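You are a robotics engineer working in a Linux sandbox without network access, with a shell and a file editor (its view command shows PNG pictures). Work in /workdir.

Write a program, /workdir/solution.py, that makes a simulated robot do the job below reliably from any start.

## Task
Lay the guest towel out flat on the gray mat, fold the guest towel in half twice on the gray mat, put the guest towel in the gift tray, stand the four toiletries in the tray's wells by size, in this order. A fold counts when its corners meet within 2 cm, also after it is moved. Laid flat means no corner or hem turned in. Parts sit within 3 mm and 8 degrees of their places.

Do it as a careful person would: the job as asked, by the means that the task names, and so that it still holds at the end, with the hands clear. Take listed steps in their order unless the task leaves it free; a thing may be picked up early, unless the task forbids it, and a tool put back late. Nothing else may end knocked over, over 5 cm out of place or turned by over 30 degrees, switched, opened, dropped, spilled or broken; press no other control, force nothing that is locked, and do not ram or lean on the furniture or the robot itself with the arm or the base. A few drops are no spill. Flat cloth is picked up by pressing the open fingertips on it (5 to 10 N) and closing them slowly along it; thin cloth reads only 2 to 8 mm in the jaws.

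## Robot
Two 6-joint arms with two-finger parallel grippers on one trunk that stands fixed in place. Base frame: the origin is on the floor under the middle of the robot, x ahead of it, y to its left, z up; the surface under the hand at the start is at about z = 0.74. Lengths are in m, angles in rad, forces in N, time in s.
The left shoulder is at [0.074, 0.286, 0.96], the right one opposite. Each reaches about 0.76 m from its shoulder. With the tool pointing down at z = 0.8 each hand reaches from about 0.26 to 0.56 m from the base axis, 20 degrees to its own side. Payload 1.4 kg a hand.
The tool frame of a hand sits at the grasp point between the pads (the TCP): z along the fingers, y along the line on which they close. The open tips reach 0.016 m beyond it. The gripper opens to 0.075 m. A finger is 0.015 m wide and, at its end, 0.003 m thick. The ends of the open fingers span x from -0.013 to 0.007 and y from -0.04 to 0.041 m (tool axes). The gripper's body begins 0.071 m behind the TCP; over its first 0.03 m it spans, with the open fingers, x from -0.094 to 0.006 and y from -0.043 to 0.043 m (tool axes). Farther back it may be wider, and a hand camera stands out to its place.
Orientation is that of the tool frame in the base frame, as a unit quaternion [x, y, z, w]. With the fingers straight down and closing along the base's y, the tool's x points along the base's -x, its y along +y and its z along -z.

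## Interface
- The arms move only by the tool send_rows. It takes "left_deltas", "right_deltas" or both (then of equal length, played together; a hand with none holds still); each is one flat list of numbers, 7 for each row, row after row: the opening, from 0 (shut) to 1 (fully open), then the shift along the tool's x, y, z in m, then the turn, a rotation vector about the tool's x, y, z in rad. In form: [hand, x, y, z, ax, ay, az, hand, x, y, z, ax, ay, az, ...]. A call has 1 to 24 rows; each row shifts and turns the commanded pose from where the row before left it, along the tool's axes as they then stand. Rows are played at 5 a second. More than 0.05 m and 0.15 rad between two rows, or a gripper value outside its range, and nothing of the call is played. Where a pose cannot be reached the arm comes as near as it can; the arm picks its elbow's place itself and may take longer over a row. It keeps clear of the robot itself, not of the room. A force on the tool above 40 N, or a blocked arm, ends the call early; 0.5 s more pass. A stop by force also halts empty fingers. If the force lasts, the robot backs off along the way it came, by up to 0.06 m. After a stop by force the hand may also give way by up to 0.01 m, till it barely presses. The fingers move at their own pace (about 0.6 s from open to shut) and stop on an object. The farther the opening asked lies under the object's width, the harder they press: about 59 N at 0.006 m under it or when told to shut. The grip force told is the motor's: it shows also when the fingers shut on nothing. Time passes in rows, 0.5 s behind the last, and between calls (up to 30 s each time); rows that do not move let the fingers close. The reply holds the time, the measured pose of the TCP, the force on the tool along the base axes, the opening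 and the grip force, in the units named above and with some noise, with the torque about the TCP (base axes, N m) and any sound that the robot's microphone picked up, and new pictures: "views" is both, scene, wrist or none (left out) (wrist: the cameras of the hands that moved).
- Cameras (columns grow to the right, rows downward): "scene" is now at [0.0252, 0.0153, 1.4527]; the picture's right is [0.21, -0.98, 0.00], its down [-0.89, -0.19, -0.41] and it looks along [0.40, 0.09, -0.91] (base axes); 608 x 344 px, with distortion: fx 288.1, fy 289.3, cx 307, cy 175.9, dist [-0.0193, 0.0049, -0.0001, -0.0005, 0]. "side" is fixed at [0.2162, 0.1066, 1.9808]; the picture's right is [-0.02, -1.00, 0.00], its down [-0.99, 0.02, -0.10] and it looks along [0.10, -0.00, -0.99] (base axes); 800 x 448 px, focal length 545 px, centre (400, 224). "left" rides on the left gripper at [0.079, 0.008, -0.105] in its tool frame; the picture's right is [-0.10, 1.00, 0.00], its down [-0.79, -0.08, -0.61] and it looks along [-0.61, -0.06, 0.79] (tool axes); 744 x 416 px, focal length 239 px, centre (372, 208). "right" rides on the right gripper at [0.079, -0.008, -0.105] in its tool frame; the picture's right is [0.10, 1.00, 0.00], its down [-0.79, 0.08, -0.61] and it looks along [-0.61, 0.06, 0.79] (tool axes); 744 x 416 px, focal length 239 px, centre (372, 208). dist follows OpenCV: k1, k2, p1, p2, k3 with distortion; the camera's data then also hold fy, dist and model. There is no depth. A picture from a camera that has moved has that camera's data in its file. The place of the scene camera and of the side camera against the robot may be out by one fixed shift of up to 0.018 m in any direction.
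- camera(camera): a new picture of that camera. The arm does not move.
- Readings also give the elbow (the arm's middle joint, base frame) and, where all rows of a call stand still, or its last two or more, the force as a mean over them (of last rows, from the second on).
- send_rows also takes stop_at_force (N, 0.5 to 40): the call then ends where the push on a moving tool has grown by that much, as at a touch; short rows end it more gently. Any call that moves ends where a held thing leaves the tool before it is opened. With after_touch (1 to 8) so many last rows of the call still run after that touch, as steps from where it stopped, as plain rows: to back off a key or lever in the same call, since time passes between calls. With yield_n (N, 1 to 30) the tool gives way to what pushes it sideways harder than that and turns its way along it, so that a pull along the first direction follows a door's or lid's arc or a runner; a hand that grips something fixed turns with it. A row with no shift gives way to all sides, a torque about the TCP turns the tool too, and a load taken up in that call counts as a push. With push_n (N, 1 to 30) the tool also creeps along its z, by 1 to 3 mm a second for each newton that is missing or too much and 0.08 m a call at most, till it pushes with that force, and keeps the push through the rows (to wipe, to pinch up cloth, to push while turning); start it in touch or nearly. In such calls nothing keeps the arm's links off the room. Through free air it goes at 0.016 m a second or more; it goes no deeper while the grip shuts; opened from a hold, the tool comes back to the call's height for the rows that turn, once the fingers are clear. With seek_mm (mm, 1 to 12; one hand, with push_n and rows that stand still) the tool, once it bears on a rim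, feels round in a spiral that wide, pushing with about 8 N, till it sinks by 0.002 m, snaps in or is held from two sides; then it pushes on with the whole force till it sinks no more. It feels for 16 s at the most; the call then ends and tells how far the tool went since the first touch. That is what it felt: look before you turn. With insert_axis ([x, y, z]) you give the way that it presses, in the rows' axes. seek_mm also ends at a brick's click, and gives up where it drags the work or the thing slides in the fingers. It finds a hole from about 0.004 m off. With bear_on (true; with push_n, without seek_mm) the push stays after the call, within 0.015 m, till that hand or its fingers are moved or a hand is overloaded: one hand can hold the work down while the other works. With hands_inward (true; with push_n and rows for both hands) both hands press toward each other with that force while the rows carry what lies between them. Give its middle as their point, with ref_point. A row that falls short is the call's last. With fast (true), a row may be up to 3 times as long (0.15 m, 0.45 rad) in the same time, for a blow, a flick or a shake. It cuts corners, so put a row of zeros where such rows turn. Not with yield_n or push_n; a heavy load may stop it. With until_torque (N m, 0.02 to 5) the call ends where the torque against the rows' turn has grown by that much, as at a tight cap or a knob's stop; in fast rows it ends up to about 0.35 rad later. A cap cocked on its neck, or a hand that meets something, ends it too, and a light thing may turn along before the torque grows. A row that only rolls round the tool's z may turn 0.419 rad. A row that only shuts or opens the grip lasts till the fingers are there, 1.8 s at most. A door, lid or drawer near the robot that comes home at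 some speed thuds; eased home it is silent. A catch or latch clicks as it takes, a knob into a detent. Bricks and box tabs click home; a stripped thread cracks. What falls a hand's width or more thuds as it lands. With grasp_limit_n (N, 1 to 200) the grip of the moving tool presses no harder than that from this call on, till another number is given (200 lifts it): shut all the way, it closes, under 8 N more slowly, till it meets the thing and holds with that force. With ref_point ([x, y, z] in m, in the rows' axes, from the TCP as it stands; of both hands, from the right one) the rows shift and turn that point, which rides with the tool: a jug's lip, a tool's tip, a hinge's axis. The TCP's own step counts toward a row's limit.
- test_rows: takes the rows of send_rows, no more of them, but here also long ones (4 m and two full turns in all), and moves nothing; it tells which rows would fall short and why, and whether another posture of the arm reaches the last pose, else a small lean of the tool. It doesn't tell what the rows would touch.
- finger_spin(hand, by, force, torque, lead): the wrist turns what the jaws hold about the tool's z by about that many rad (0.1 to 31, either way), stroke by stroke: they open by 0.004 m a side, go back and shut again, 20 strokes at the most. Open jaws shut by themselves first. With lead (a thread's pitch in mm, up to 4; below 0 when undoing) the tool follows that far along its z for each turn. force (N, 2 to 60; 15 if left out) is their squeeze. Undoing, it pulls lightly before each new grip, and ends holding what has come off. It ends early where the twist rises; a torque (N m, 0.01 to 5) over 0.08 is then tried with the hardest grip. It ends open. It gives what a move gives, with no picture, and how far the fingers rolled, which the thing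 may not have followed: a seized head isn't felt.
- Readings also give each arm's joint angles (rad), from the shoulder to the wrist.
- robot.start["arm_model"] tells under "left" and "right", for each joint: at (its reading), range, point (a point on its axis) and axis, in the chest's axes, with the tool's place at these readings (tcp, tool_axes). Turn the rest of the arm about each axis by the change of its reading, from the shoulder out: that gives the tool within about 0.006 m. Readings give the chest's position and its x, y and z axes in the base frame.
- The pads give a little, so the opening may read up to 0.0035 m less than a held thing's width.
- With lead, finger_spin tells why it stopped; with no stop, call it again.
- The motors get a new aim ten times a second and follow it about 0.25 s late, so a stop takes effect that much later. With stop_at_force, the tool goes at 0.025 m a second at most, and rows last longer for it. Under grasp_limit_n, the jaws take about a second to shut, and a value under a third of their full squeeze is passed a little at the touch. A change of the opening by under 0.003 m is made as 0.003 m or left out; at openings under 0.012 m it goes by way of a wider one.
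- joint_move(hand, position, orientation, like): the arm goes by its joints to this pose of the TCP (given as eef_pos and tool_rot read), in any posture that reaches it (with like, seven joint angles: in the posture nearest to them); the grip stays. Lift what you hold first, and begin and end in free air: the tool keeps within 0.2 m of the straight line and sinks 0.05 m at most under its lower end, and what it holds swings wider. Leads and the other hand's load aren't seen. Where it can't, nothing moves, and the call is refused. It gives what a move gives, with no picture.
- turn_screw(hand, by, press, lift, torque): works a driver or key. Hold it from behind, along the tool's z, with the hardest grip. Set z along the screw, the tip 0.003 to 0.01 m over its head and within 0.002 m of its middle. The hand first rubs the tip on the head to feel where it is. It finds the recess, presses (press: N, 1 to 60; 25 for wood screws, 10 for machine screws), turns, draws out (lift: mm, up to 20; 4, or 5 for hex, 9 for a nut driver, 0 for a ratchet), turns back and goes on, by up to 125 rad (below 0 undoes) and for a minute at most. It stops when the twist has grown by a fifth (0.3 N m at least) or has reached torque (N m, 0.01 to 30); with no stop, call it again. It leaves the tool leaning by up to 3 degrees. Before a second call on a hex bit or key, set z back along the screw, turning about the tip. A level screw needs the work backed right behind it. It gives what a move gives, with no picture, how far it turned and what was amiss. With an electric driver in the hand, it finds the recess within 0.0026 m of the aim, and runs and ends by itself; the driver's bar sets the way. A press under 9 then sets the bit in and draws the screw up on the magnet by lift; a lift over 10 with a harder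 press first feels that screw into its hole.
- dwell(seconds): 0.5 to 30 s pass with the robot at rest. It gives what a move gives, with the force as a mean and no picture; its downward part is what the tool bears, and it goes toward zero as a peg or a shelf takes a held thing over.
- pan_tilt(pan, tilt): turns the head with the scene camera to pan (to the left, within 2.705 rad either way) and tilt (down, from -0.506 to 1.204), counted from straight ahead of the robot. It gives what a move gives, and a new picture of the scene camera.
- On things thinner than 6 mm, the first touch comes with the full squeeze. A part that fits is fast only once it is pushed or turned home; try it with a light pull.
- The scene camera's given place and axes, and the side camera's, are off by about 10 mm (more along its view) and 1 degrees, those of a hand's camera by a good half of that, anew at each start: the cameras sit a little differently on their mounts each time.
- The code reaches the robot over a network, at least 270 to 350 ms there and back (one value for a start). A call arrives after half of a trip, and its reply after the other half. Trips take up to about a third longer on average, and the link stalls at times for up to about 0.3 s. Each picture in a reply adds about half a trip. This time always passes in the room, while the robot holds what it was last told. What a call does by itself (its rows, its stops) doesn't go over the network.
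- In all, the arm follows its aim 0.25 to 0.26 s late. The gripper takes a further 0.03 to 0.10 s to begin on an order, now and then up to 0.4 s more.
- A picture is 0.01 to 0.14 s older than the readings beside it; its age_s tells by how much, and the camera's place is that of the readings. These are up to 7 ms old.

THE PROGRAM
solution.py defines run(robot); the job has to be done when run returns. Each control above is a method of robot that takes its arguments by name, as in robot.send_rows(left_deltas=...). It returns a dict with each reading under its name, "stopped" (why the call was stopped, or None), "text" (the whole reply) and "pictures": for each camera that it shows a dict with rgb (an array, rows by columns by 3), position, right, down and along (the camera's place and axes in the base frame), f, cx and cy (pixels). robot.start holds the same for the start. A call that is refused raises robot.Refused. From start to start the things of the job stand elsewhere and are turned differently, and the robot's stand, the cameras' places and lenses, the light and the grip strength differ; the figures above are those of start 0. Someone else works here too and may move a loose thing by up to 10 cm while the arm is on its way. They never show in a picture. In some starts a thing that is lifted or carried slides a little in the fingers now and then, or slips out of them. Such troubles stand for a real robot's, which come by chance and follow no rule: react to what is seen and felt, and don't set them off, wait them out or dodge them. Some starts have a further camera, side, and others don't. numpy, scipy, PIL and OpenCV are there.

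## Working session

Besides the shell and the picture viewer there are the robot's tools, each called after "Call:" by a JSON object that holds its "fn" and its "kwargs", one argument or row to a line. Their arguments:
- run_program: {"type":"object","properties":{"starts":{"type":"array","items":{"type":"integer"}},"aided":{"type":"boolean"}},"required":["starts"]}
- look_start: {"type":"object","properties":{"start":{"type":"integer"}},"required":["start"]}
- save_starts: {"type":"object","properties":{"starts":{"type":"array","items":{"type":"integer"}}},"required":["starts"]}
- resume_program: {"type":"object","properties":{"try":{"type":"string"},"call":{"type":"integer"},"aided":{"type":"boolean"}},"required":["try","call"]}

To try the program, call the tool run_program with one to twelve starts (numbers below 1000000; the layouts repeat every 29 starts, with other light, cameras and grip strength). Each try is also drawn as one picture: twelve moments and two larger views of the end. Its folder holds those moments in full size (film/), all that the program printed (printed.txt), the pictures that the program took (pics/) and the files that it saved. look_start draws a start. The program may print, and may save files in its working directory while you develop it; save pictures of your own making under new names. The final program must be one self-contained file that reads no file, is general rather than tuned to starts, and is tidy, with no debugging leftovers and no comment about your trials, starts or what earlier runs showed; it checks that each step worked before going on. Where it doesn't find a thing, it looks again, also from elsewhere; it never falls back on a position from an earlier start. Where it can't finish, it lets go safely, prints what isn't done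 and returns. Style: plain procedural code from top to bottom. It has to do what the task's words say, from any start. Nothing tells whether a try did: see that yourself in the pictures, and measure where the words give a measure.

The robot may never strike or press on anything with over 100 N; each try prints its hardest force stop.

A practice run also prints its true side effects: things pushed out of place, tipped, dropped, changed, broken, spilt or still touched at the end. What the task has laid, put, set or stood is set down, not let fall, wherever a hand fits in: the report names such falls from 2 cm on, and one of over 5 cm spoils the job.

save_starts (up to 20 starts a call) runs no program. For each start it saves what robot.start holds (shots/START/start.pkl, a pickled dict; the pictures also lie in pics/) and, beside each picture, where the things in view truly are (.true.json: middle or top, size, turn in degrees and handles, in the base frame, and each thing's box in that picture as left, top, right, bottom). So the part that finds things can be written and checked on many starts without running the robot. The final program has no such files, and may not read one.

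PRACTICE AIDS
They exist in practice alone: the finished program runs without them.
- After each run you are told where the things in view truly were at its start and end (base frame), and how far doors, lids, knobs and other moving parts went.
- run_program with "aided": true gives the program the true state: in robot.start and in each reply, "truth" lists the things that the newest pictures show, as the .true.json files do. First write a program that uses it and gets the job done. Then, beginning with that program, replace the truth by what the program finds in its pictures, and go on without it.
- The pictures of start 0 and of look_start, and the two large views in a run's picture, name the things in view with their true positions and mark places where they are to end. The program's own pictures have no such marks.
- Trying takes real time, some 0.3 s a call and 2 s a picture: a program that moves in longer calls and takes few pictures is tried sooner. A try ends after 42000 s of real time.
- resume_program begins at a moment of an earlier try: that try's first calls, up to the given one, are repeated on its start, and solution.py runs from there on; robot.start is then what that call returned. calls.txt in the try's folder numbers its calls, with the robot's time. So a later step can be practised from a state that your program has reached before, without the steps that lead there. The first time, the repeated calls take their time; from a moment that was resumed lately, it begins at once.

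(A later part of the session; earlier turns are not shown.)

```bash
cd /workdir; cat src/d_survey.py src/e_tray.py src/f_hand.py
```

```text
# ---------------------------------------------------------------- the table

MAT, MAT_TOP = np.array([0.2, 0.45]), 0.7413
PARK = {"left": (np.array([0.09, 0.55, 0.98]), tool_axes(1.4)), "right": (np.array([0.26, -0.48, 0.98]), tool_axes(-0.4))}
TOUR = {"left": [(0.40, 0.30, 0.98, 0.0, 0.45), (0.33, 0.10, 0.94, -1.6, 0.0), (0.25, 0.50, 0.92, -0.6, 0.0),
                 (0.38, 0.46, 0.94, 1.8, 0.25)],
        "right": [(0.36, -0.33, 0.98, 0.0, 0.45), (0.33, -0.28, 0.94, 1.4, 0.0), (0.26, 0.04, 0.93, 0.2, 0.2),
                  (0.38, 0.10, 0.94, 2.2, 0.55)]}
ARM_SPREAD = np.array([0.012, 0.012, 0.012, 0.06, 0.05, 0.06, 0.03, 0.004, 0.007, 0.005, 0.01, 0.01, 0.01])
PLAY = np.array([0.005] * 3 + [0.001] * 3)
HEAD_SPREAD = np.array([0.015] * 3 + [0.015] * 3)


def plan_grid(cell, low=(0.0, -0.6), high=(0.9, 1.0)):
    return np.stack(np.meshgrid(np.arange(low[0], high[0], cell), np.arange(low[1], high[1], cell), indexing="ij"), -1)


def in_frame(points, pose):
    """Points in the frame of something that lies at pose (x, y, heading)."""
    d = np.asarray(points)[..., :2] - pose[:2]
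    return np.stack([d @ ray(pose[2]), d @ left_of(ray(pose[2]))], -1)


def from_frame(points, pose):
    points = np.asarray(points, float)
    return pose[:2] + points[..., :1] * ray(pose[2]) + points[..., 1:2] * left_of(ray(pose[2]))


def box_distance(local, half):
    d = np.abs(local) - half
    return length(np.maximum(d, 0)) + np.minimum(d.max(-1), 0)


def best_match(layers, grid, pattern, size, angles):
    """The pose at which a pattern (weights for each layer, by place in its own frame) fits best, and its score."""
    cell = grid[1, 0, 0] - grid[0, 0, 0]
    span = np.arange(-int(size / cell), int(size / cell) + 1) * cell
    local = np.stack(np.meshgrid(span, span, indexing="ij"), -1)
    best = -np.inf, None
    for angle in angles:
        weights = pattern(in_frame(local, np.array([0.0, 0.0, angle])))
        score = sum(cv2.filter2D(layer, -1, w.astype(np.float32), borderType=cv2.BORDER_CONSTANT)
                    for layer, w in zip(layers, weights))
        if score.max() > best[0]:
            best = score.max(), np.append(grid[np.unravel_index(score.argmax(), score.shape)], angle)
    return best[1], best[0]


def share(mask):
    return mask / max(mask.sum(), 1)


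def find_mat(view):
    grid = plan_grid(0.008)
    wood = sample(ramp(view["yellow"], 0.15, 0.3), project(view, at(grid, TABLE)))

    def pattern(local):
        d = box_distance(local, MAT)
        return [share((d > 0) & (d < 0.024)) - 0.5 * share((d < 0) & (d > -0.024)) - 2 * share(d < 0)]
    pose, score = best_match([wood], grid, pattern, 0.55, np.radians(np.arange(-20, 21, 2)))
    return pose if score > 0.25 else None


def rectangle_edges(pose, half, z, channel, inward, count=24):
    corners = at(from_frame(half * np.array([[1, 1], [-1, 1], [-1, -1], [1, -1]]), pose), z)
    return np.vstack([straight_edge(a, b, at(left_of(unit(b - a)), 0.0) * inward, channel, count=count)
                      for a, b in zip(corners, np.roll(corners, -1, 0))])


def calibrate(views, mat):
    """Fit the mat's place and the errors of both arms and of all cameras to the mat's edges."""
    slots = {"scene": np.arange(3, 9), "left": np.arange(9, 22), "right": np.arange(22, 35)}
    home = {h: reading(h, state["robot"].start) for h in HANDS}
    home_lines = {h: joint_lines(h, *home[h]) for h in HANDS}

    def error_of(name, x):
        error = x[slots[name]]
        if name in HANDS:
            error[7:10] += home[name][0] + error[7:10] - true_pose(name, *home[name], error, home_lines[name])[0]
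        return error

    def sights(with_tray):
        found = []
        for k, view in enumerate(views):
            own = 38 + 6 * k + np.arange(6)
            used = np.concatenate([np.arange(3), slots[view["name"]], own, [35, 36, 37]])
            bright = np.percentile(view["light"][view["yellow"] >= np.percentile(view["yellow"], 85)], 75)
            shaded = view["hidden"] | (view["light"] < bright - 0.6) | (view["maps"][TRAY] > 0.7)

            def posed(x, view=view, own=own):
                return nudged(placed(view, error_of(view["name"], x)), x[own] * (view["name"] in HANDS))
            found.append((lambda x, posed=posed, shaded=shaded: (
                {**posed(x), "hidden": shaded}, rectangle_edges(x[:3], MAT, MAT_TOP, WARM, 1, 50)), used))
            if with_tray:
                found.append((lambda x, posed=posed, eye=posed(x)["p"]: (posed(x), tray_edges(x[35:38], eye)[::2]), used))
        return found
    spread = np.concatenate([[0.03] * 3, HEAD_SPREAD, ARM_SPREAD, ARM_SPREAD, [0.03] * 3, *[PLAY] * len(views)])
    x = np.append(mat, np.zeros(len(spread) - 3))
    centre = x.copy()
    x, counts = fit_outlines(sights(False), x, spread, (40, 28, 18, 11, 7, 4))
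    state["mat"] = x[:3]
    tray = find_tray(placed(views[0], error_of("scene", x)))
    if tray is not None:
        x[35:38] = centre[35:38] = tray
        x = fit_outlines(sights(True), x, spread, (5, 4, 3), centre)[0]
    state['slack']=x[38:].reshape(-1,6); state['caltray']=x[35:38]
    names = np.array([view["name"] for view in views])
    if any(counts[names == name, 1].sum() < 0.3 * counts[names == name, 0].sum() for name in slots):
        return False
    state.update(mat=x[:3], head=error_of("scene", x), error={h: error_of(h, x) for h in HANDS})
    state["aim"] = {h: true_pose(h, *state["sent"][h]) for h in HANDS}
    state["counts"] = counts
    for name in slots:
        tints = []
        for view in (placed(view) for view in views if view["name"] == name):
            pixels = project(view, at(from_frame(plan_grid(0.02, -MAT + 0.03, MAT - 0.03), x[:3]), TABLE))
            free = (sample(view["hidden"], pixels, 1.0) == 0) & (sample(view["light"], pixels) > 4.3)
            tint = np.column_stack([sample(view["red"], pixels[free]), sample(view["yellow"], pixels[free])])
            tints.append(tint[length(tint) < 0.15] + view["cast"])
        if len(np.vstack(tints)) > 20:
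            state["cast"][name] = tuple(np.median(np.vstack(tints), 0))
    return True


def survey():
    """Show the mat to all cameras, and learn from its edges how arms and cameras really stand."""
    state["robot"].pan_tilt(pan=0.3, tilt=1.1)
    replies = []
    for stops in zip(*TOUR.values()):
        paths = {h: [step(stop[:3], tool_axes(stop[3], stop[4], bearing(h, stop)), JAW), step()]
                 for h, stop in zip(TOUR, stops)}
        if not move(paths, speed=0.1, views="wrist"):
            return False
        replies.append(state["reply"])
    move({h: [step(*PARK[h])] for h in HANDS}, speed=0.1)
    scene = look("scene")
    views = [scene]
    for hand in HANDS:
        lightest = np.max([reply["pictures"][hand]["rgb"] for reply in replies], 0)
        error = mount_error({**picture(hand, replies[0]), "rgb": lightest})
        if error is None:
            return False
        state["mount"][hand] = error
        views += [seen(hand, reply) for reply in replies]
    mat = find_mat(scene)
    return mat is not None and calibrate(views, mat)


# ---------------------------------------------------------------- the tray

TRAY_HALF = np.array([0.127, 0.12])
BOARD_HALF = np.array([0.165, 0.135])
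WALL, BOARD_TOP, FLOOR, STRIP_TOP, RIM = 0.005, 0.75, 0.7565, 0.769, 0.774
STRIP, WELL_LINE = 0.0507, 0.0862
WELLS = {"pot": (0.0818, 0.026), "vial": (0.0199, 0.0153), "tube": (-0.0381, 0.0193), "balm": (-0.092, 0.0113)}


def tray_edges(pose, seen_from, rough=False):
    """The tray's outline; its frame's x runs from the towel's compartment to the wells."""
    local = in_frame(seen_from, pose)
    rows = []
    for n in np.array([[1.0, 0, 0], [-1, 0, 0], [0, 1, 0], [0, -1, 0]]):
        t = at(left_of(n), 0.0)
        out, half = np.abs(n[:2]) @ TRAY_HALF, np.abs(t[:2]) @ TRAY_HALF
        beyond = local @ n[:2] - out
        a, b = n * out - t * half, n * out + t * half
        if rough:
            z = BOARD_TOP if beyond > 0 else RIM
            rows.append(straight_edge(a + UP * z, b + UP * z, n, TRAY))
            continue
        rows.append(straight_edge(a + UP * RIM, b + UP * RIM, n, LIGHT if beyond > 0 else TRAY, not 0 < beyond < 0.03))
        a, b = n * (out - WALL) - t * (half - WALL), n * (out - WALL) + t * (half - WALL)
        a[0], b[0] = min(a[0], STRIP), min(b[0], STRIP)
        shown = local @ n[:2] < a @ n - 0.03
        rows.append(straight_edge(at(a, STRIP_TOP if n[0] > 0 else RIM), at(b, STRIP_TOP if n[0] > 0 else RIM), -n, LIGHT, shown))
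        rows.append(straight_edge(at(a, FLOOR), at(b, FLOOR), n, LIGHT, shown))
    for along, radius in () if rough else WELLS.values():
        centre = np.array([WELL_LINE, along])
        n = at(ray(heading(centre - local) + np.linspace(-1.1, 1.1, 14)), 0.0)
        slant = length(centre - local) / (seen_from[2] - RIM)
        rows.append(edge(at(centre, STRIP_TOP) + n * radius, at(left_of(n), 0.0), -n, LIGHT, slant > 0.2))
        rows.append(edge(at(centre, FLOOR) + n * radius, at(left_of(n), 0.0), n, LIGHT, 0.2 < slant < 80 * radius)[3:-3])
    rows = np.vstack(rows)
    rows[:, :9] = (rows[:, :9].reshape(-1, 3) @ turn(UP * pose[2]).T).reshape(-1, 9)
    rows[:, :2] += pose[:2]
    return rows


def tray_solids(pose):
    """The tray as boxes that the hands keep clear of."""
    (u, v), wall = TRAY_HALF, WALL / 2
    boxes = [((0, 0), (u, v), FLOOR), (((u + STRIP) / 2, 0), ((u - STRIP) / 2, v), STRIP_TOP)]
    for sign in (1, -1):
        boxes += [((sign * (u - wall), 0), (wall, v), RIM), ((0, sign * (v - wall)), (u, wall), RIM)]
    return {f"tray {k}": (np.append(from_frame(middle, pose), pose[2]), np.array(half), 0.0, top)
            for k, (middle, half, top) in enumerate(boxes)}


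def fit_tray(view, pose, windows=(4, 3, 2), spread=(0.02, 0.02, 0.1)):
    pose, counts = fit_outlines([(lambda x: (view, tray_edges(x, view["p"])), range(3))], pose, spread, windows)
    return pose, counts[0]


def find_tray(view):
    grid = plan_grid(0.006, (0.1, -0.5), (0.85, 0.8))
    brown = sample(view["maps"][TRAY], project(view, at(grid, RIM - 0.005)))
    brown *= box_distance(in_frame(grid, state["mat"]), MAT) < 0.12

    def pattern(local):
        d = box_distance(local, TRAY_HALF)
        return [0.5 * share(d < 0) + 0.5 * share((d < 0) & (d > -0.02)) - share((d > 0) & (d < 0.02))]
    rough, score = best_match([brown], grid, pattern, 0.2, np.radians(np.arange(0, 90, 3)))
    if score < 0.4:
        return None
    fits = [fit_tray(view, rough + [0, 0, k * np.pi / 2], (6, 4, 3, 2)) for k in range(4)]
    pose, counts = max(fits, key=lambda fit: fit[1][1] / max(fit[1][0], 1))
    state['tray_scores']=[round(f[1][1]/f[1][0],2) for f in fits]
    return pose if counts[1] > 0.3 * counts[0] else None


def find_board(view, tray):
    grid = plan_grid(0.005, (0.05, -0.5), (0.85, 0.8))
    pixels = project(view, at(grid, BOARD_TOP))
    light = sample(view["light"], pixels)
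    on_mat = box_distance(in_frame(grid, state["mat"]), MAT) < 0
    bright = np.percentile(light[on_mat], 75)
    dark = ramp(bright - light, 0.3, 0.55) - 0.5
    dark *= (box_distance(in_frame(grid, tray), TRAY_HALF) > 0.01) & (box_distance(in_frame(grid, state["mat"]), MAT) < 0.02)

    def pattern(local):
        d = box_distance(local, BOARD_HALF)
        return [share((d < 0) & (d > -0.03)) + share(d < 0) - share((d > 0) & (d < 0.015))]
    pose, score = best_match([dark.astype(np.float32)], grid, pattern, 0.24, state["mat"][2] + np.radians(np.arange(-15, 16, 3)))
    return pose if score > 0.15 else None



# ---------------------------------------------------------------- room for the hands

PLATE_EDGE, PLATE_TOP, PLATE_HALF = 0.16, 0.875, 0.45
SAFE, ROLL = 0.875, 1.95
EASES = np.stack(np.meshgrid([0, 0.12, -0.12, 0.25, -0.25, 0.45, -0.45, 0.7, -0.7], np.arange(-18, 19) * 0.08,
                             np.arange(-18, 19) * 0.08), -1).reshape(-1, 3)


def grip_axes(angles):
    """Tool axes from yaw, cant (the fingers lean along their closing line) and tilt (they lean toward the yaw)."""
    return Rotation.from_euler("ZXY", np.asarray(angles, float) * [1, 1, -1] + [0, 0, np.pi]).as_matrix()


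def grip_angles(R):
    yaw, cant, rest = Rotation.from_matrix(R).as_euler("ZXY")
    return np.array([yaw, cant, wrap(np.pi - rest)])


def box_points(low, high, count):
    grid = np.stack(np.meshgrid(*[np.linspace(a, b, n) for a, b, n in zip(low, high, count)], indexing="ij"), -1)
    return grid[((grid == low) | (grid == high)).any(-1)]


def hand_points(hand, jaw):
    """Points on the fingers, the gripper's body, the camera and the wrist, in the tool frame."""
    along = np.linspace(0.15, 1, 6)[:, None, None]
    base = box_points([-0.06, 0, -0.06], [0.013, 0.024, -0.06], (4, 2, 1))
    tip = np.column_stack([np.interp(base[:, 0], [-0.06, 0.013], [-0.007, 0.007]), base[:, 1] / 8, np.full(len(base), TIP)])
    finger = (tip + along * (base - tip)).reshape(-1, 3) + [0, jaw / 2, 0]
    camera = box_points([-0.012] * 3, [0.012] * 3, (2, 2, 2)) @ turn([0, 0.66, 0])
    camera = np.vstack([camera, np.outer([0.3, 0.6], [-0.09, 0, 0.02])]) + [0.088, 0.009 * SIDE[hand], -0.116]
    ring = at(ray(np.arange(8) * np.pi / 4) * 0.04, 0.0) + WRIST * [1, 1, 0]
    return np.vstack([finger, finger * [1, -1, 1], box_points([-0.1, -0.058, -0.105], [0.012, 0.058, -0.062], (5, 5, 2)),
                      camera, ring - UP * 0.13, ring - UP * 0.17, ring - UP * 0.21])


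def clearance(points, without=()):
    """How far points are from the table, the robot's plate and all that stands on the table."""
    x, z = points[..., 0], points[..., 2]
    gap = np.minimum(z - MAT_TOP, np.maximum(x - PLATE_EDGE, np.maximum(z - PLATE_TOP, np.abs(points[..., 1]) - PLATE_HALF)))
    for name, (pose, half, rounding, top) in state["solids"].items():
        low = z < top + 0.02
        if name not in without and low.any():
            beside = box_distance(in_frame(points[low], pose), half) - rounding
            gap[low] = np.minimum(gap[low], np.maximum(beside, z[low] - top))
    return gap


def shortfall(hand, tips, axes, jaw=0.0, without=()):
    """By how much fingertip poses miss the arm's reach or the room that the hand needs; zero where they don't."""
    places = tips - axes[..., 2] * TIP
    lack = np.maximum(1 - reach_margin(hand, places, axes) / 0.09, 0)
    tried = np.argsort(lack, kind="stable")[:np.clip((lack == 0).sum(), 12, 300)]
    points = hand_points(hand, jaw)
    room = clearance(places[tried, None] + points @ axes[tried].transpose(0, 2, 1), without)
    lack += 20
    lack[tried] += np.maximum(np.minimum(0.007, (TIP - points[:, 2]) * 0.1) - room, 0).max(-1) / 0.005 - 20
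    return np.where(lack < 1e-9, 0.0, lack)


def cheapest(options, cost, lack_of):
    """The cheapest option that lacks nothing, and its cost; failing that, the nearest one, at a cost above 10."""
    best = None, np.inf
    for part in filter(len, np.split(np.argsort(cost), [1, 40, 300, 1200, 4000])):
        lack = lack_of(options[part])
        price = np.where(lack > 0, 10 + lack + 0.1 * cost[part], cost[part])
        if price.min() < best[1]:
            best = options[part[price.argmin()]], price.min()
        if best[1] < 10:
            break
    return best


def eased(hand, tip, wish, jaw=0.0, without=()):
    """The angles nearest to the wished ones that reach and room allow at a fingertip place, and their cost."""
    yaw = bearing(hand, tip) + np.clip(wrap(wish[0] - bearing(hand, tip)), -ROLL, ROLL)
    options = np.array([yaw, wish[1], wish[2]]) + EASES
    cost = length(EASES * [1.2, 0.45, 1]) + 5 * (np.abs(options[:, 1]) > 1.45)
    return cheapest(options, cost, lambda angles: shortfall(hand, tip, grip_axes(angles), jaw, without))


def tip_step(tip, R, jaw=None, rows=1):
    return step(np.asarray(tip) - R[:, 2] * TIP, R, jaw, rows)


def air_step(hand, tip, wish, jaw=None, rows=1):
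    angles = eased(hand, tip, wish, state["jaw"][hand] if jaw is None else jaw)[0]
    return tip_step(tip, grip_axes(angles), jaw, rows)


def aimed_tip(hand):
    p, R = state["aim"][hand]
    return p + R[:, 2] * TIP


def unwound(hand, tip, angles):
    """The angles with the yaw as the wrist has to turn to it."""
    return np.array([bearing(hand, tip) + wrap(angles[0] - bearing(hand, tip)), angles[1], angles[2]])


def aimed_angles(hand):
    return unwound(hand, aimed_tip(hand), grip_angles(state["aim"][hand][1]))


def way(hand, tip, wish, jaw=None, height=SAFE, legs=4):
    """A path over everything on the table to a fingertip place."""
    start, first, last = aimed_tip(hand), aimed_angles(hand), unwound(hand, tip, wish)
    near = length(tip[:2] - start[:2]) < 0.04 and abs(last[0] - first[0]) < 0.3
    over0, over1 = (at(p, max(p[2], 0 if near else height)) for p in (start, tip))
    path = [air_step(hand, over0 + (over1 - over0) * t, first + (last - first) * t, jaw if t == 1 else None)
            for t in np.linspace(0, 1, legs + 1)]
    return path + [air_step(hand, tip, wish, jaw)]


def travel(goals, jaw=None, views=None, speed=0.09):
    """Take hands to their goals (fingertip place and wished angles) by way of a safe height."""
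    return move({h: way(h, np.asarray(tip, float), wish, jaw) + [step()] for h, (tip, wish) in goals.items()}, speed, views)


def park(hands, views=None):
    away = [h for h in hands if length(state["aim"][h][0] - PARK[h][0]) > 0.03]
    return not away or travel({h: (PARK[h][0] - UP * TIP, grip_angles(PARK[h][1])) for h in away}, JAW, views)
```

```bash
cd /workdir; cat src/g_towel.py src/h_cloth.py
```

```text
# ---------------------------------------------------------------- seeing the towel

LONG, SHORT, CLOTH_TOP = 0.376, 0.258, 0.745


def cloth(view):
    glare = (view["rgb"][..., 2] > 245) * (view["yellow"] < -0.04)
    return ramp(np.maximum(-view["yellow"], 2.6 * view["red"] * glare), 0.12, 0.22) * (view["red"] > -0.05) * ~view["hidden"]


def outline(view, centre, size, cell, z=CLOTH_TOP):
    """The rim of the largest patch of cloth around a place, anticlockwise, and which of its points are really seen."""
    grid = plan_grid(cell, centre - size, centre + size)
    pixels = project(view, at(grid, z))
    mask = grown(grown(sample(cloth(view), pixels) > 0.5, 1), -1)
    rims = cv2.findContours(mask.astype(np.uint8), cv2.RETR_EXTERNAL, cv2.CHAIN_APPROX_NONE)[0]
    rim = max(rims, key=cv2.contourArea)[:, 0, ::-1] if rims else []
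    if len(rim) * cell < 0.08:
        return None, None
    blind = sample(view["hidden"], pixels, 1.0) > 0
    blind[[0, -1]] = blind[:, [0, -1]] = True
    points, shown = grid[rim[:, 0], rim[:, 1]], ~grown(blind, 3)[rim[:, 0], rim[:, 1]]
    run = np.append(0, np.cumsum(length(np.roll(points, -1, 0) - points)))
    even = np.searchsorted(run, np.arange(0, run[-1], 0.002)) % len(points)
    points, shown = points[even], shown[even]
    return (points, shown) if area(points) > 0 else (points[::-1], shown[::-1])


def area(rim):
    return 0.5 * (left_of(rim) * np.roll(rim, -1, 0)).sum()


def tips(rim, shown):
    """The rim's pointed places: where, their angle, and which way the rim runs on from them and back."""
    span = min(16, len(rim) // 5)
    ahead, behind = unit(np.roll(rim, -span, 0) - rim), unit(np.roll(rim, span, 0) - rim)
    angle = np.arctan2((left_of(ahead) * behind).sum(1), (ahead * behind).sum(1)) % (2 * np.pi)
    sharpest = (angle == ndimage.minimum_filter1d(angle, span, mode="wrap")) & (angle < 2.3) & shown
    found = []
    for k in np.nonzero(sharpest)[0]:
        around = np.roll(rim, span + 2 - k, 0)[:2 * span + 5]
        on, back = unit(around[-3:].mean(0) - around[span + 5:span + 8].mean(0)), unit(around[:3].mean(0) - around[span - 3:span].mean(0))
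        nose = around[span - 3:span + 8]
        found.append(dict(at=nose[np.argmin(nose @ (on + back))], angle=angle[k], index=k, on=on, back=back))
    return found


def towel_outline(z=CLOTH_TOP):
    return outline(look("scene"), state["mat"][:2], 0.6, 0.002, z)


def drift(view, rim, spot, size, z=CLOTH_TOP):
    """How far a hand camera sees the cloth around a spot shifted from this rim; None where they don't match."""
    near, shown = outline(view, spot, size + 0.03, 0.0015, z)
    near = [] if near is None else near[shown & (length(near - spot) < size)]
    if len(near) < 15:
        return None
    tree, shift = cKDTree(np.vstack([rim, (rim + np.roll(rim, 1, 0)) / 2])), np.zeros(2)
    for cell, blur in ((0.003, 0.005), (0.0005, 0.003)):
        shifts = shift + plan_grid(cell, [-6 * cell] * 2, [6.5 * cell] * 2).reshape(-1, 2)
        match = np.exp(-0.5 * (tree.query(near - shifts[:, None])[0] / blur) ** 2).mean(1)
        shift = shifts[np.argmax(match - (length(shifts) / 0.05) ** 2)]
    return shift if match.max() > 0.35 else None


def bow(rim, a, b):
    """How far the rim strays from the straight line between two of its points."""
    first, last = (np.argmin(length(rim - p)) for p in (a, b))
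    between = np.roll(rim, -first, 0)[:(last - first) % len(rim) + 1]
    return np.abs((between - a) @ left_of(unit(b - a))).max()


def corners_of(rim):
    """Where the sides of a four-sided rim meet: near left, near right, far right, far left."""
    angle = wrap(np.radians(cv2.minAreaRect(rim.astype(np.float32))[2]), np.pi / 2)
    corners = []
    for k in np.argmax(rim @ ray(angle + np.pi * np.array([0.75, 1.25, 1.75, 0.25])).T, 0):
        around = np.roll(rim, -k, 0)
        sides = [cv2.fitLine(part.astype(np.float32), cv2.DIST_L2, 0, 1e-4, 1e-4)[:, 0] for part in (around[7:35], around[-34:-6])]
        normals = np.array([left_of(side[:2]) for side in sides])
        square = abs(np.linalg.det(normals)) > 0.7
        corners.append(np.linalg.solve(normals, [n @ side[2:] for n, side in zip(normals, sides)]) if square else rim[k])
    return np.array(corners, float)


def unevenness(rim, shown, size):
    """How far the rim is from a rectangle of this size (ahead, sideways); 1 is the limit."""
    corners = corners_of(rim)
    after = np.roll(corners, -1, 0)
    sides = length(after - corners) - np.tile(size[::-1] - 0.007, 2)
    diagonals = length(corners[:2] - corners[2:]) - length(size - 0.007)
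    cut = cKDTree(rim).query(corners)[0]
    bows = [bow(rim, a, b) for a, b in zip(corners, after)]
    return np.array([np.abs(sides).max() / 0.015, np.abs(diagonals).max() / 0.018, cut.max() / 0.0088, max(bows) / 0.016, 2.0 * (~shown).any()])


def near_hem(rim, found):
    """The two corners of a clean long hem that faces the robot, left one first, or None."""
    pairs = []
    for a in found:
        for b in found:
            hem = b["at"] - a["at"]
            if LONG - 0.04 < length(hem) < LONG + 0.02 and unit(hem)[1] < -0.7:
                blunt = max(abs(a["angle"] - 1.57), abs(b["angle"] - 1.57))
                pairs.append((abs(length(hem) - LONG) / 0.04 + bow(rim, a["at"], b["at"]) / 0.04 + blunt / 0.8, a, b))
    score, a, b = min(pairs, key=lambda pair: pair[0], default=(np.inf, None, None))
    return (a, b) if score < 1.7 else None


def corner_near(view, guess, ahead, outward):
    """Where a hand camera sees the corner that points ahead and outward, near a guess; None if it doesn't."""
    rim, shown = outline(view, guess, 0.09, 0.0015)
    if rim is None or not shown.any():
        return None
    a, b = ((rim[shown] - guess) @ np.column_stack([ahead, outward])).T
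    tip = np.argmax(a + 0.6 * b)
    hem = a[(np.abs(b - b[tip] + 0.025) < 0.017) & (np.abs(a - a[tip]) < 0.012)]
    side = b[(np.abs(a - a[tip] + 0.017) < 0.01) & (np.abs(b - b[tip]) < 0.01)]
    return guess + ahead * np.median(hem) + outward * np.median(side) if min(len(hem), len(side)) > 3 else None

# ---------------------------------------------------------------- gripping cloth

DEPTH, INSET, LAYER = 0.026, 0.02, 0.0036
TURNS = np.stack(np.meshgrid(np.linspace(-1, 1, 9), np.arange(-18, 19) * 0.05, [0, 0.2, 0.45]), -1).reshape(-1, 3)


def clamp(edge_at, inward, side, depth=DEPTH, layers=1, play=0.3):
    """A grip on an edge: one fingertip pins the cloth, on this side of the yaw, and the other scoops the edge up."""
    rise = LAYER * layers
    return dict(spot=edge_at + inward * depth, inward=inward, side=side, depth=depth, layers=layers, rise=rise, floor=MAT_TOP,
                yaw=heading(inward) - side * np.pi / 2, tilt=0.0, play=play, kind="clamp", jaw=min(depth + 0.01 + 0.6 * rise, JAW))


def landing(edge_at, inward, side, depth=DEPTH, layers=1, floor=MAT_TOP, play=0.3):
    """A grip as it sets its edge down: only the pinning fingertip touches."""
    return {**clamp(edge_at, inward, side, depth, layers, play), "floor": floor, "kind": "landing"}


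def nip(spot, inward, side, jaw, layers, floor=MAT_TOP):
    """A grip from above: both fingertips draw the cloth up into a ridge."""
    return {**clamp(spot, inward, side, 0.0, layers, 0.1), "floor": floor, "kind": "nip", "jaw": jaw}


def clamp_pose(grip, jaw, yaw, tilt, lean):
    """The fingertips' middle and the hand's angles when a grip has closed to this opening."""
    jaw *= grip["kind"] != "nip"
    cant = {"landing": -0.12, "nip": 0.0, "clamp": np.arcsin(grip["rise"] / max(jaw, 0.008 + 1.1 * grip["rise"]))}[grip["kind"]] - lean
    place = grip["spot"] - grip["side"] * left_of(ray(yaw)) * jaw * np.cos(cant)[..., None] / 2
    height = grip["floor"] + grip["rise"] - jaw * np.sin(cant) / 2 + 0.005 * np.abs(np.sin(tilt))
    return at(place, height), np.stack([yaw, grip["side"] * cant, tilt], -1)


def clamp_step(grip, jaw, shift, rows=1):
    tip, angles = clamp_pose(grip, max(jaw, 0.004 + grip["rise"]), *grip["turn"])
    return tip_step(tip + shift, grip_axes(angles), jaw, rows)


def fit_turn(hand, grip):
    """Choose the yaw, tilt and lean that reach and room allow for a grip; returns their cost."""
    def lack_of(turns):
        lack = 0.0
        for jaw in (grip["jaw"], 0.004 + grip["rise"]):
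            tip, angles = clamp_pose(grip, jaw, *turns.T)
            axes = grip_axes(angles)
            pressed = tip - axes[..., 2] * TIP - UP * 0.006
            lack = lack + shortfall(hand, tip, axes, jaw) + np.maximum(0.5 - reach_margin(hand, pressed, axes) / 0.09, 0)
        return lack
    changes = TURNS[(TURNS[:, 2] == 0) | (grip["kind"] == "landing")] * [grip["play"], 1, 1] - [0, grip["tilt"], 0]
    options = changes + [grip["yaw"], grip["tilt"], 0]
    grip["turn"], cost = cheapest(options, length(changes * [2, 1, 0.8]), lack_of)
    return cost


def holding(hand):
    return state["jaw"][hand] == 0 and grip_width(hand) > 0.0018


def press(hand, force, jaw=None):
    """Let the fingertips sink till they bear on what is under them, and open or close them along it."""
    down = {"insert_axis": (-state["aim"][hand][1][2]).tolist()} if abs(aimed_angles(hand)[2]) > 0.15 else {}
    move({hand: [step(jaw=jaw, rows=9)]}, push_n=force, views=DEV_VIEWS if jaw is not None else None, **down)


def take(hand, grip, rim):
    """Grip the cloth where it lies as the rim tells, with a second try; returns whether the hand holds it."""
    fit_turn(hand, grip)
    for _ in range(2):
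        tip, angles = clamp_pose(grip, grip["jaw"], *grip["turn"])
        if not travel({hand: (tip + UP * 0.06, angles)}, JAW, "wrist"):
            return False
        shift = drift(seen(hand), rim, grip["spot"], 0.22 if grip["kind"] == "nip" else 0.06 + 0.015 * grip["layers"], MAT_TOP + 0.004 * grip["layers"])
        log("drift", hand, shift, grip["turn"], grip["spot"])
        if shift is None:
            return False
        over = clamp_step(grip, grip["jaw"], at(shift, 0.007 + 0.002 * grip["layers"]), 3)
        if not move({hand: [over]}):
            return False
        settle({hand: over[:2]}, 0.002, 2)
        press(hand, 8.0 if grip["kind"] == "nip" else 6.5)
        log("down", hand, fingertip(hand) - tip - at(shift, 0.0), grip_angles(measured(hand)[1]), state["reply"][hand + "_ft_force"])
        if grip["kind"] == "nip":
            press(hand, 8.0, 0.0)
        else:
            sunk = aimed_tip(hand) - tip + at(-0.008 * ray(angles[0]) * np.sin(angles[2]), 0.001 - 0.002 * ramp(length(tip[:2] - arm_base(hand)), 0.22, 0.32))
            move({hand: [clamp_step(grip, jaw, sunk) for jaw in np.arange(grip["jaw"], 0.0085 + grip["rise"], -0.004)]})
            move({hand: [clamp_step(grip, 0.0, sunk + UP * 0.0003 * k) for k in range(4)]}, views=DEV_VIEWS)
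        log("closed", hand, fingertip(hand) - clamp_pose(grip, 0.004 + grip["rise"], *grip["turn"])[0] - at(shift, 0.0), grip_width(hand), state["reply"][hand + "_ft_force"])
        if holding(hand):
            grip["spot"] = grip["spot"] + shift
            return True
    return False


def carry(tracks, speed=0.035, views=None):
    """Lead gripping hands along their tracks (fingertip place and wished angles); returns whether they still hold."""
    moved = move({h: [air_step(h, tip, wish) for tip, wish in track] for h, track in tracks.items()}, speed, views)
    return moved and all(holding(h) for h in tracks)


def hover(grip, back, height, cant):
    """A track's stop over a grip's place, so far toward the cloth's body, with the fingers leaning that way."""
    yaw, tilt, lean = grip["turn"]
    return at(grip["spot"] + grip["inward"] * back, grip["floor"] + height), (yaw, grip["side"] * (cant - 1.5 * lean), tilt)


def laying(grip, hang, drag):
    """The track that brushes hanging cloth down, so that it lies flat behind its edge when that has come to a grip's place."""
    stops = [(hang + drag + 0.01, hang + 0.04, 0.15), (hang + drag - 0.025, hang, 0.25),
             (hang + drag - 0.08, hang - 0.045, 0.3), (0.025, 0.028 + grip["rise"], 0.3)]
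    return [hover(grip, *stop) for stop in stops]


def steady_tilt(hand, grip, track_of):
    """Give a grip the tilt that also serves the track that goes with it; returns what the two cost."""
    fit_turn(hand, grip)
    grip["tilt"] = grip["turn"][1]
    for tip, (yaw, cant, _) in track_of(grip):
        grip["tilt"] = eased(hand, tip, (yaw, cant, grip["tilt"]), 0.008)[0][2]
    cost = fit_turn(hand, grip)
    return cost + 0.5 * abs(grip["turn"][1]) + max(eased(hand, tip, wish, 0.008)[1] for tip, wish in track_of(grip))


def set_down(grips):
    """Pin the held edges at these places, let them unroll, and lift the hands off."""
    over = {h: clamp_step(grip, 0.0, UP * 0.012, 2) for h, grip in grips.items()}
    move({h: [leg] for h, leg in over.items()})
    settle({h: leg[:2] for h, leg in over.items()}, 0.002, 2, DEV_VIEWS if state.get("fine") else None)
    tw("over")
    paths = {}
    for hand, grip in grips.items():
        log("set", hand, measured(hand)[0] - over[hand][0], grip["spot"], grip["turn"])
        off = state["aim"][hand][0] - over[hand][0] - UP * 0.002
        paths[hand] = [clamp_step(grip, 0.0, off, 3)]
        paths[hand] += [clamp_step(grip, jaw, off) for jaw in np.linspace(0.008 + grip["rise"], grip["jaw"], 8)]
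        paths[hand] += [clamp_step(grip, grip["jaw"], off + UP * z, 2) for z in (0.0, 0.025, 0.07)]
    if DEV_VIEWS and state.get("fine"):
        move({h: path[:1] for h, path in paths.items()}, views=DEV_VIEWS); tw("pinned")
        if grip["kind"] == "nip":
            press(hand, 6.5); press(hand, 6.5, grip["jaw"]); tw("opened")
        else:
            move({h: path[1:10] for h, path in paths.items()}, views=DEV_VIEWS); tw("opened")
        paths = {h: path[10:] for h, path in paths.items()}
    move(paths, views=DEV_VIEWS if state.get("fine") else None)


def let_go():
    """Lower whatever cloth the hands hold onto the mat, and open them."""
    for hand in HANDS:
        tip, angles = aimed_tip(hand), aimed_angles(hand)
        if holding(hand) and tip[2] > 0.8:
            low = at(from_frame([0.08, SIDE[hand] * 0.13], state["place"]), 0.77)
            carry({hand: [(at(low, tip[2]), angles), (low, angles * [1, 0, 0])]})
    for hand in HANDS:
        if state["jaw"][hand] == 0:
            move({hand: [air_step(hand, aimed_tip(hand) + UP * z, aimed_angles(hand), 0.04, 3) for z in (0.0, 0.06)]})


# ---------------------------------------------------------------- laying the towel flat

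def hem_clamp(place, hand):
    return clamp(from_frame([0.0, SIDE[hand] * (LONG / 2 - INSET)], place), ray(place[2]), -1)


def work_place():
    """Where the flat towel lies best for both hands: the middle of its near hem, and the heading across it."""
    mat, options = state["mat"], []
    near = max(0.014 - MAT[0], 0.255 - mat[0])
    for v in np.arange(-0.15, MAT[1] - LONG / 2 - 0.02, 0.01):
        place = np.append(from_frame([near, v], mat), mat[2])
        rim = from_frame(box_points([0, -LONG / 2, 0], [SHORT, LONG / 2, 0], (9, 9, 1))[:, :2], place)
        room = min(box_distance(in_frame(rim, pose), half).min() - rounding for pose, half, rounding, _ in state["solids"].values())
        if room > 0.025 and len(options) < 8:
            far = mirrored(hem_clamp(place, "right"), from_frame([SHORT / 2 + 0.022, INSET + 0.01 - LONG / 2], place), 1)
            cost = fit_turn("right", hem_clamp(place, "right")) + fit_turn("right", far)
            cost += fit_turn("left", clamp(from_frame([0.09, -LONG / 2], place), left_of(ray(mat[2])), 1, 0.035, 2, 0.15))
            options.append((cost - 8 * min(room, 0.045) + 2 * v, place))
    log("place", [(round(float(c), 2), round(float(p[1]), 3)) for c, p in options])
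    return min(options, key=lambda option: option[0])[1] if options else None


def corner_clamp(tip, onward, side, inset=INSET):
    """A grip on the hem that runs on from a tip, or on the one that runs back from it."""
    along = tip["on"] if onward else tip["back"]
    return {**clamp(tip["at"] + along * inset, left_of(along) * (1 if onward else -1), side, play=0.45), "inset": inset}


def free_corner(rim, shown):
    """A grip for the left hand on what looks most like a free corner."""
    options = []
    for tip in tips(rim, shown):
        for side in (1, -1):
            grip = corner_clamp(tip, False, side)
            looks = 0.8 * abs(tip["angle"] - 1.57) - 8 * length(tip["at"] - rim.mean(0)) + 3 * tip["at"][0]
            options.append((looks + 0.3 * fit_turn("left", grip) + 0.3 * (side > 0), grip))
    cost, grip = min(options, key=lambda option: option[0], default=(np.inf, None))
    return grip if cost < 1.5 else None


def swing(grip, middle, low):
    """Open the heap by the held corner, which ends within the right hand's reach.

    Low, the corner peels the heap open over its far side; otherwise the towel is hung up and trailed out."""
    place = state["place"]
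    for u in (0.1, 0.075, 0.05, 0.025):
        anchor = np.append(from_frame([u, 0.005 - LONG / 2], place), place[2] + 0.2)
        if fit_turn("right", clamp(from_frame([0.0, INSET], anchor), ray(place[2]), -1)) < 0.75:
            break
    end = landing(from_frame([INSET, 0.0], anchor), left_of(ray(anchor[2])), -grip["side"], play=0.9)
    log("anchor", anchor, fit_turn("left", end), end["turn"])
    start, first = aimed_tip("left")[:2], aimed_angles("left") * [1, 0, 0]
    last = unwound("left", end["spot"], [end["turn"][0], 0, 0])
    if low:
        out, over = middle[0] + 0.09, min(anchor[1], middle[1] - 0.3)
        stops = [((start + [out, start[1] - 0.03]) / 2, 0.075, 0.2), ([out, start[1] - 0.04], 0.1, 0.4),
                 ([out - 0.01, (start[1] + over) / 2 - 0.03], 0.1, 0.6), ([out - 0.04, over], 0.1, 0.8),
                 (from_frame([0.07, 0.01], anchor), 0.07, 1.0)]
    else:
        top = from_frame([0.12, LONG / 2 + 0.06], place)
        stops = [(middle, 0.2, 0.2), ((middle + top) / 2, 0.33, 0.6), (top, 0.35, 1.0)]
        stops += [(top + (end["spot"] - top) * run, z, 1.0) for run, z in ((0.05, 0.33), (0.2, 0.28), (0.5, 0.17), (0.8, 0.07))]
    track = [(at(xy, CLOTH_TOP + z), first + (last - first) * turned) for xy, z, turned in [(start, 0.035, 0.0)] + stops]
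    if not carry({"left": track + [hover(end, 0.01, 0.025, 0.2)]}, 0.03):
        return False
    set_down({"left": end})
    return True


def hem_pairs(rim, shown):
    """Pairs of the rim's tips, in the rim's order, each with a doubt that they end a long hem."""
    found, pairs = tips(rim, shown), []

    def run(a, b):
        return (b["index"] - a["index"]) % len(rim) * 0.002

    def short_hem(a, b):
        square = max(a["angle"], b["angle"]) < 1.95
        return square and 0.2 < length(b["at"] - a["at"]) < SHORT + 0.01 and 0.225 < run(a, b) < SHORT + 0.028 and bow(rim, a["at"], b["at"]) < 0.03
    for a in found:
        for b in found:
            chord = b["at"] - a["at"]
            if 0.14 < length(chord) < LONG + 0.07 and run(a, b) < 0.5 and not short_hem(a, b):
                beside = any(short_hem(c, a) or short_hem(b, c) for c in found)
                doubt = 4 * sum(max(tip["angle"] - 1.85, 0) for tip in (a, b)) - 0.7 * beside
                doubt += (6 if beside else 20) * max(0.3 - run(a, b), 0) + 12 * max(run(a, b) - 0.41, 0) + 15 * max(length(chord) - LONG, 0)
                doubt += 4 * (1 - max(a["on"] @ unit(chord), -b["back"] @ unit(chord)))
                doubt += sum(2 * max(2 - c["angle"], 0) for c in found if 0 < run(a, c) < run(a, b))
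                pairs.append((doubt, a, b))
    return sorted(pairs, key=lambda pair: pair[0])


def long_hem(rim, shown, far_doubt):
    """Grips for both hands on what looks like the corners of a long hem, or None."""
    pairs = [(doubt + far_doubt * (b["at"][1] > a["at"][1]), a, b) for doubt, a, b in hem_pairs(rim, shown)]
    for doubt, a, b in sorted(pairs, key=lambda pair: pair[0])[:4]:
        near = b["at"][1] < a["at"][1]
        clean = bow(rim, a["at"], b["at"]) < 0.025 and length(a["at"] - b["at"]) > LONG - 0.04
        grips = {}
        for hand, tip in (("right", b if near else a), ("left", a if near else b)):
            inset = V["wide"] if clean and (tip["angle"] < 1.62 or hand == "right") else INSET
            grips[hand] = corner_clamp(tip, tip is a, -1 if near else 1, inset)
        cost = sum(fit_turn(h, grip) for h, grip in grips.items())
        true = [length(state["T"][:, :2] - tip["at"]) for tip in (a, b)]
        log("pair", "".join("ABCD"[d.argmin()] if d.min() < 0.02 else "-" for d in true), round(doubt, 2), round(cost, 2), length(a["at"] - b["at"]), [g["inset"] for g in grips.values()], a["angle"], b["angle"])
        if doubt < 1.5 and cost < 10 and length(grips["left"]["spot"] - grips["right"]["spot"]) > 0.16:
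            return grips
    return None


def spread(held):
    """With a long hem in both hands: hang the towel, and lay it down toward the robot."""
    place, hang, lifts = state["place"], SHORT - DEPTH, {}
    sideways = {h: SIDE[h] * (LONG / 2 - grip["inset"] - 0.001) for h, grip in held.items()}
    for hand, grip in held.items():
        start, first = aimed_tip(hand), aimed_angles(hand) * [1, 0, 1]
        top, wish = from_frame([0.1, sideways[hand] - SIDE[hand] * 0.004], place), np.array([place[2] + np.pi / 2, 0, first[2]])
        lifts[hand] = [(at(start[:2] + (top - start[:2]) * run - grip["inward"] * back, MAT_TOP + z), first + (wish - first) * run)
                       for run, back, z in ((0.0, 0.01, 0.025), (0.4, 0.035, 0.07), (0.8, 0.02, 0.18), (1, 0.0, 0.29))]
    if not carry(lifts, 0.035, DEV_SCENE):
        return False
    tw("hung1")
    lacking = sideways["left"] - sideways["right"] - length(fingertip("left") - fingertip("right"))
    sideways["left"] -= lacking * (lacking > 0.016)
    grips = {h: landing(from_frame([0.0, sideways[h]], place), ray(place[2]), -1) for h in HANDS}
    for drag in (0.05, 0.035, 0.02, 0.005):
        costs = [steady_tilt(h, grip, lambda grip: laying(grip, hang, drag)) for h, grip in grips.items()]
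        if max(costs) < 10:
            break
    log("spread", lacking, drag, costs, [g["turn"] for g in grips.values()])
    tracks = {h: laying(grip, hang, drag) for h, grip in grips.items()}
    if not carry({h: [((aimed_tip(h) + top) / 2, wish), (top, wish)] for h, ((top, wish), *_) in tracks.items()}, 0.035):
        return False
    move({h: [step(rows=3)] for h in HANDS})
    if not carry(tracks, 0.028):
        return False
    set_down(grips)
    return True
```

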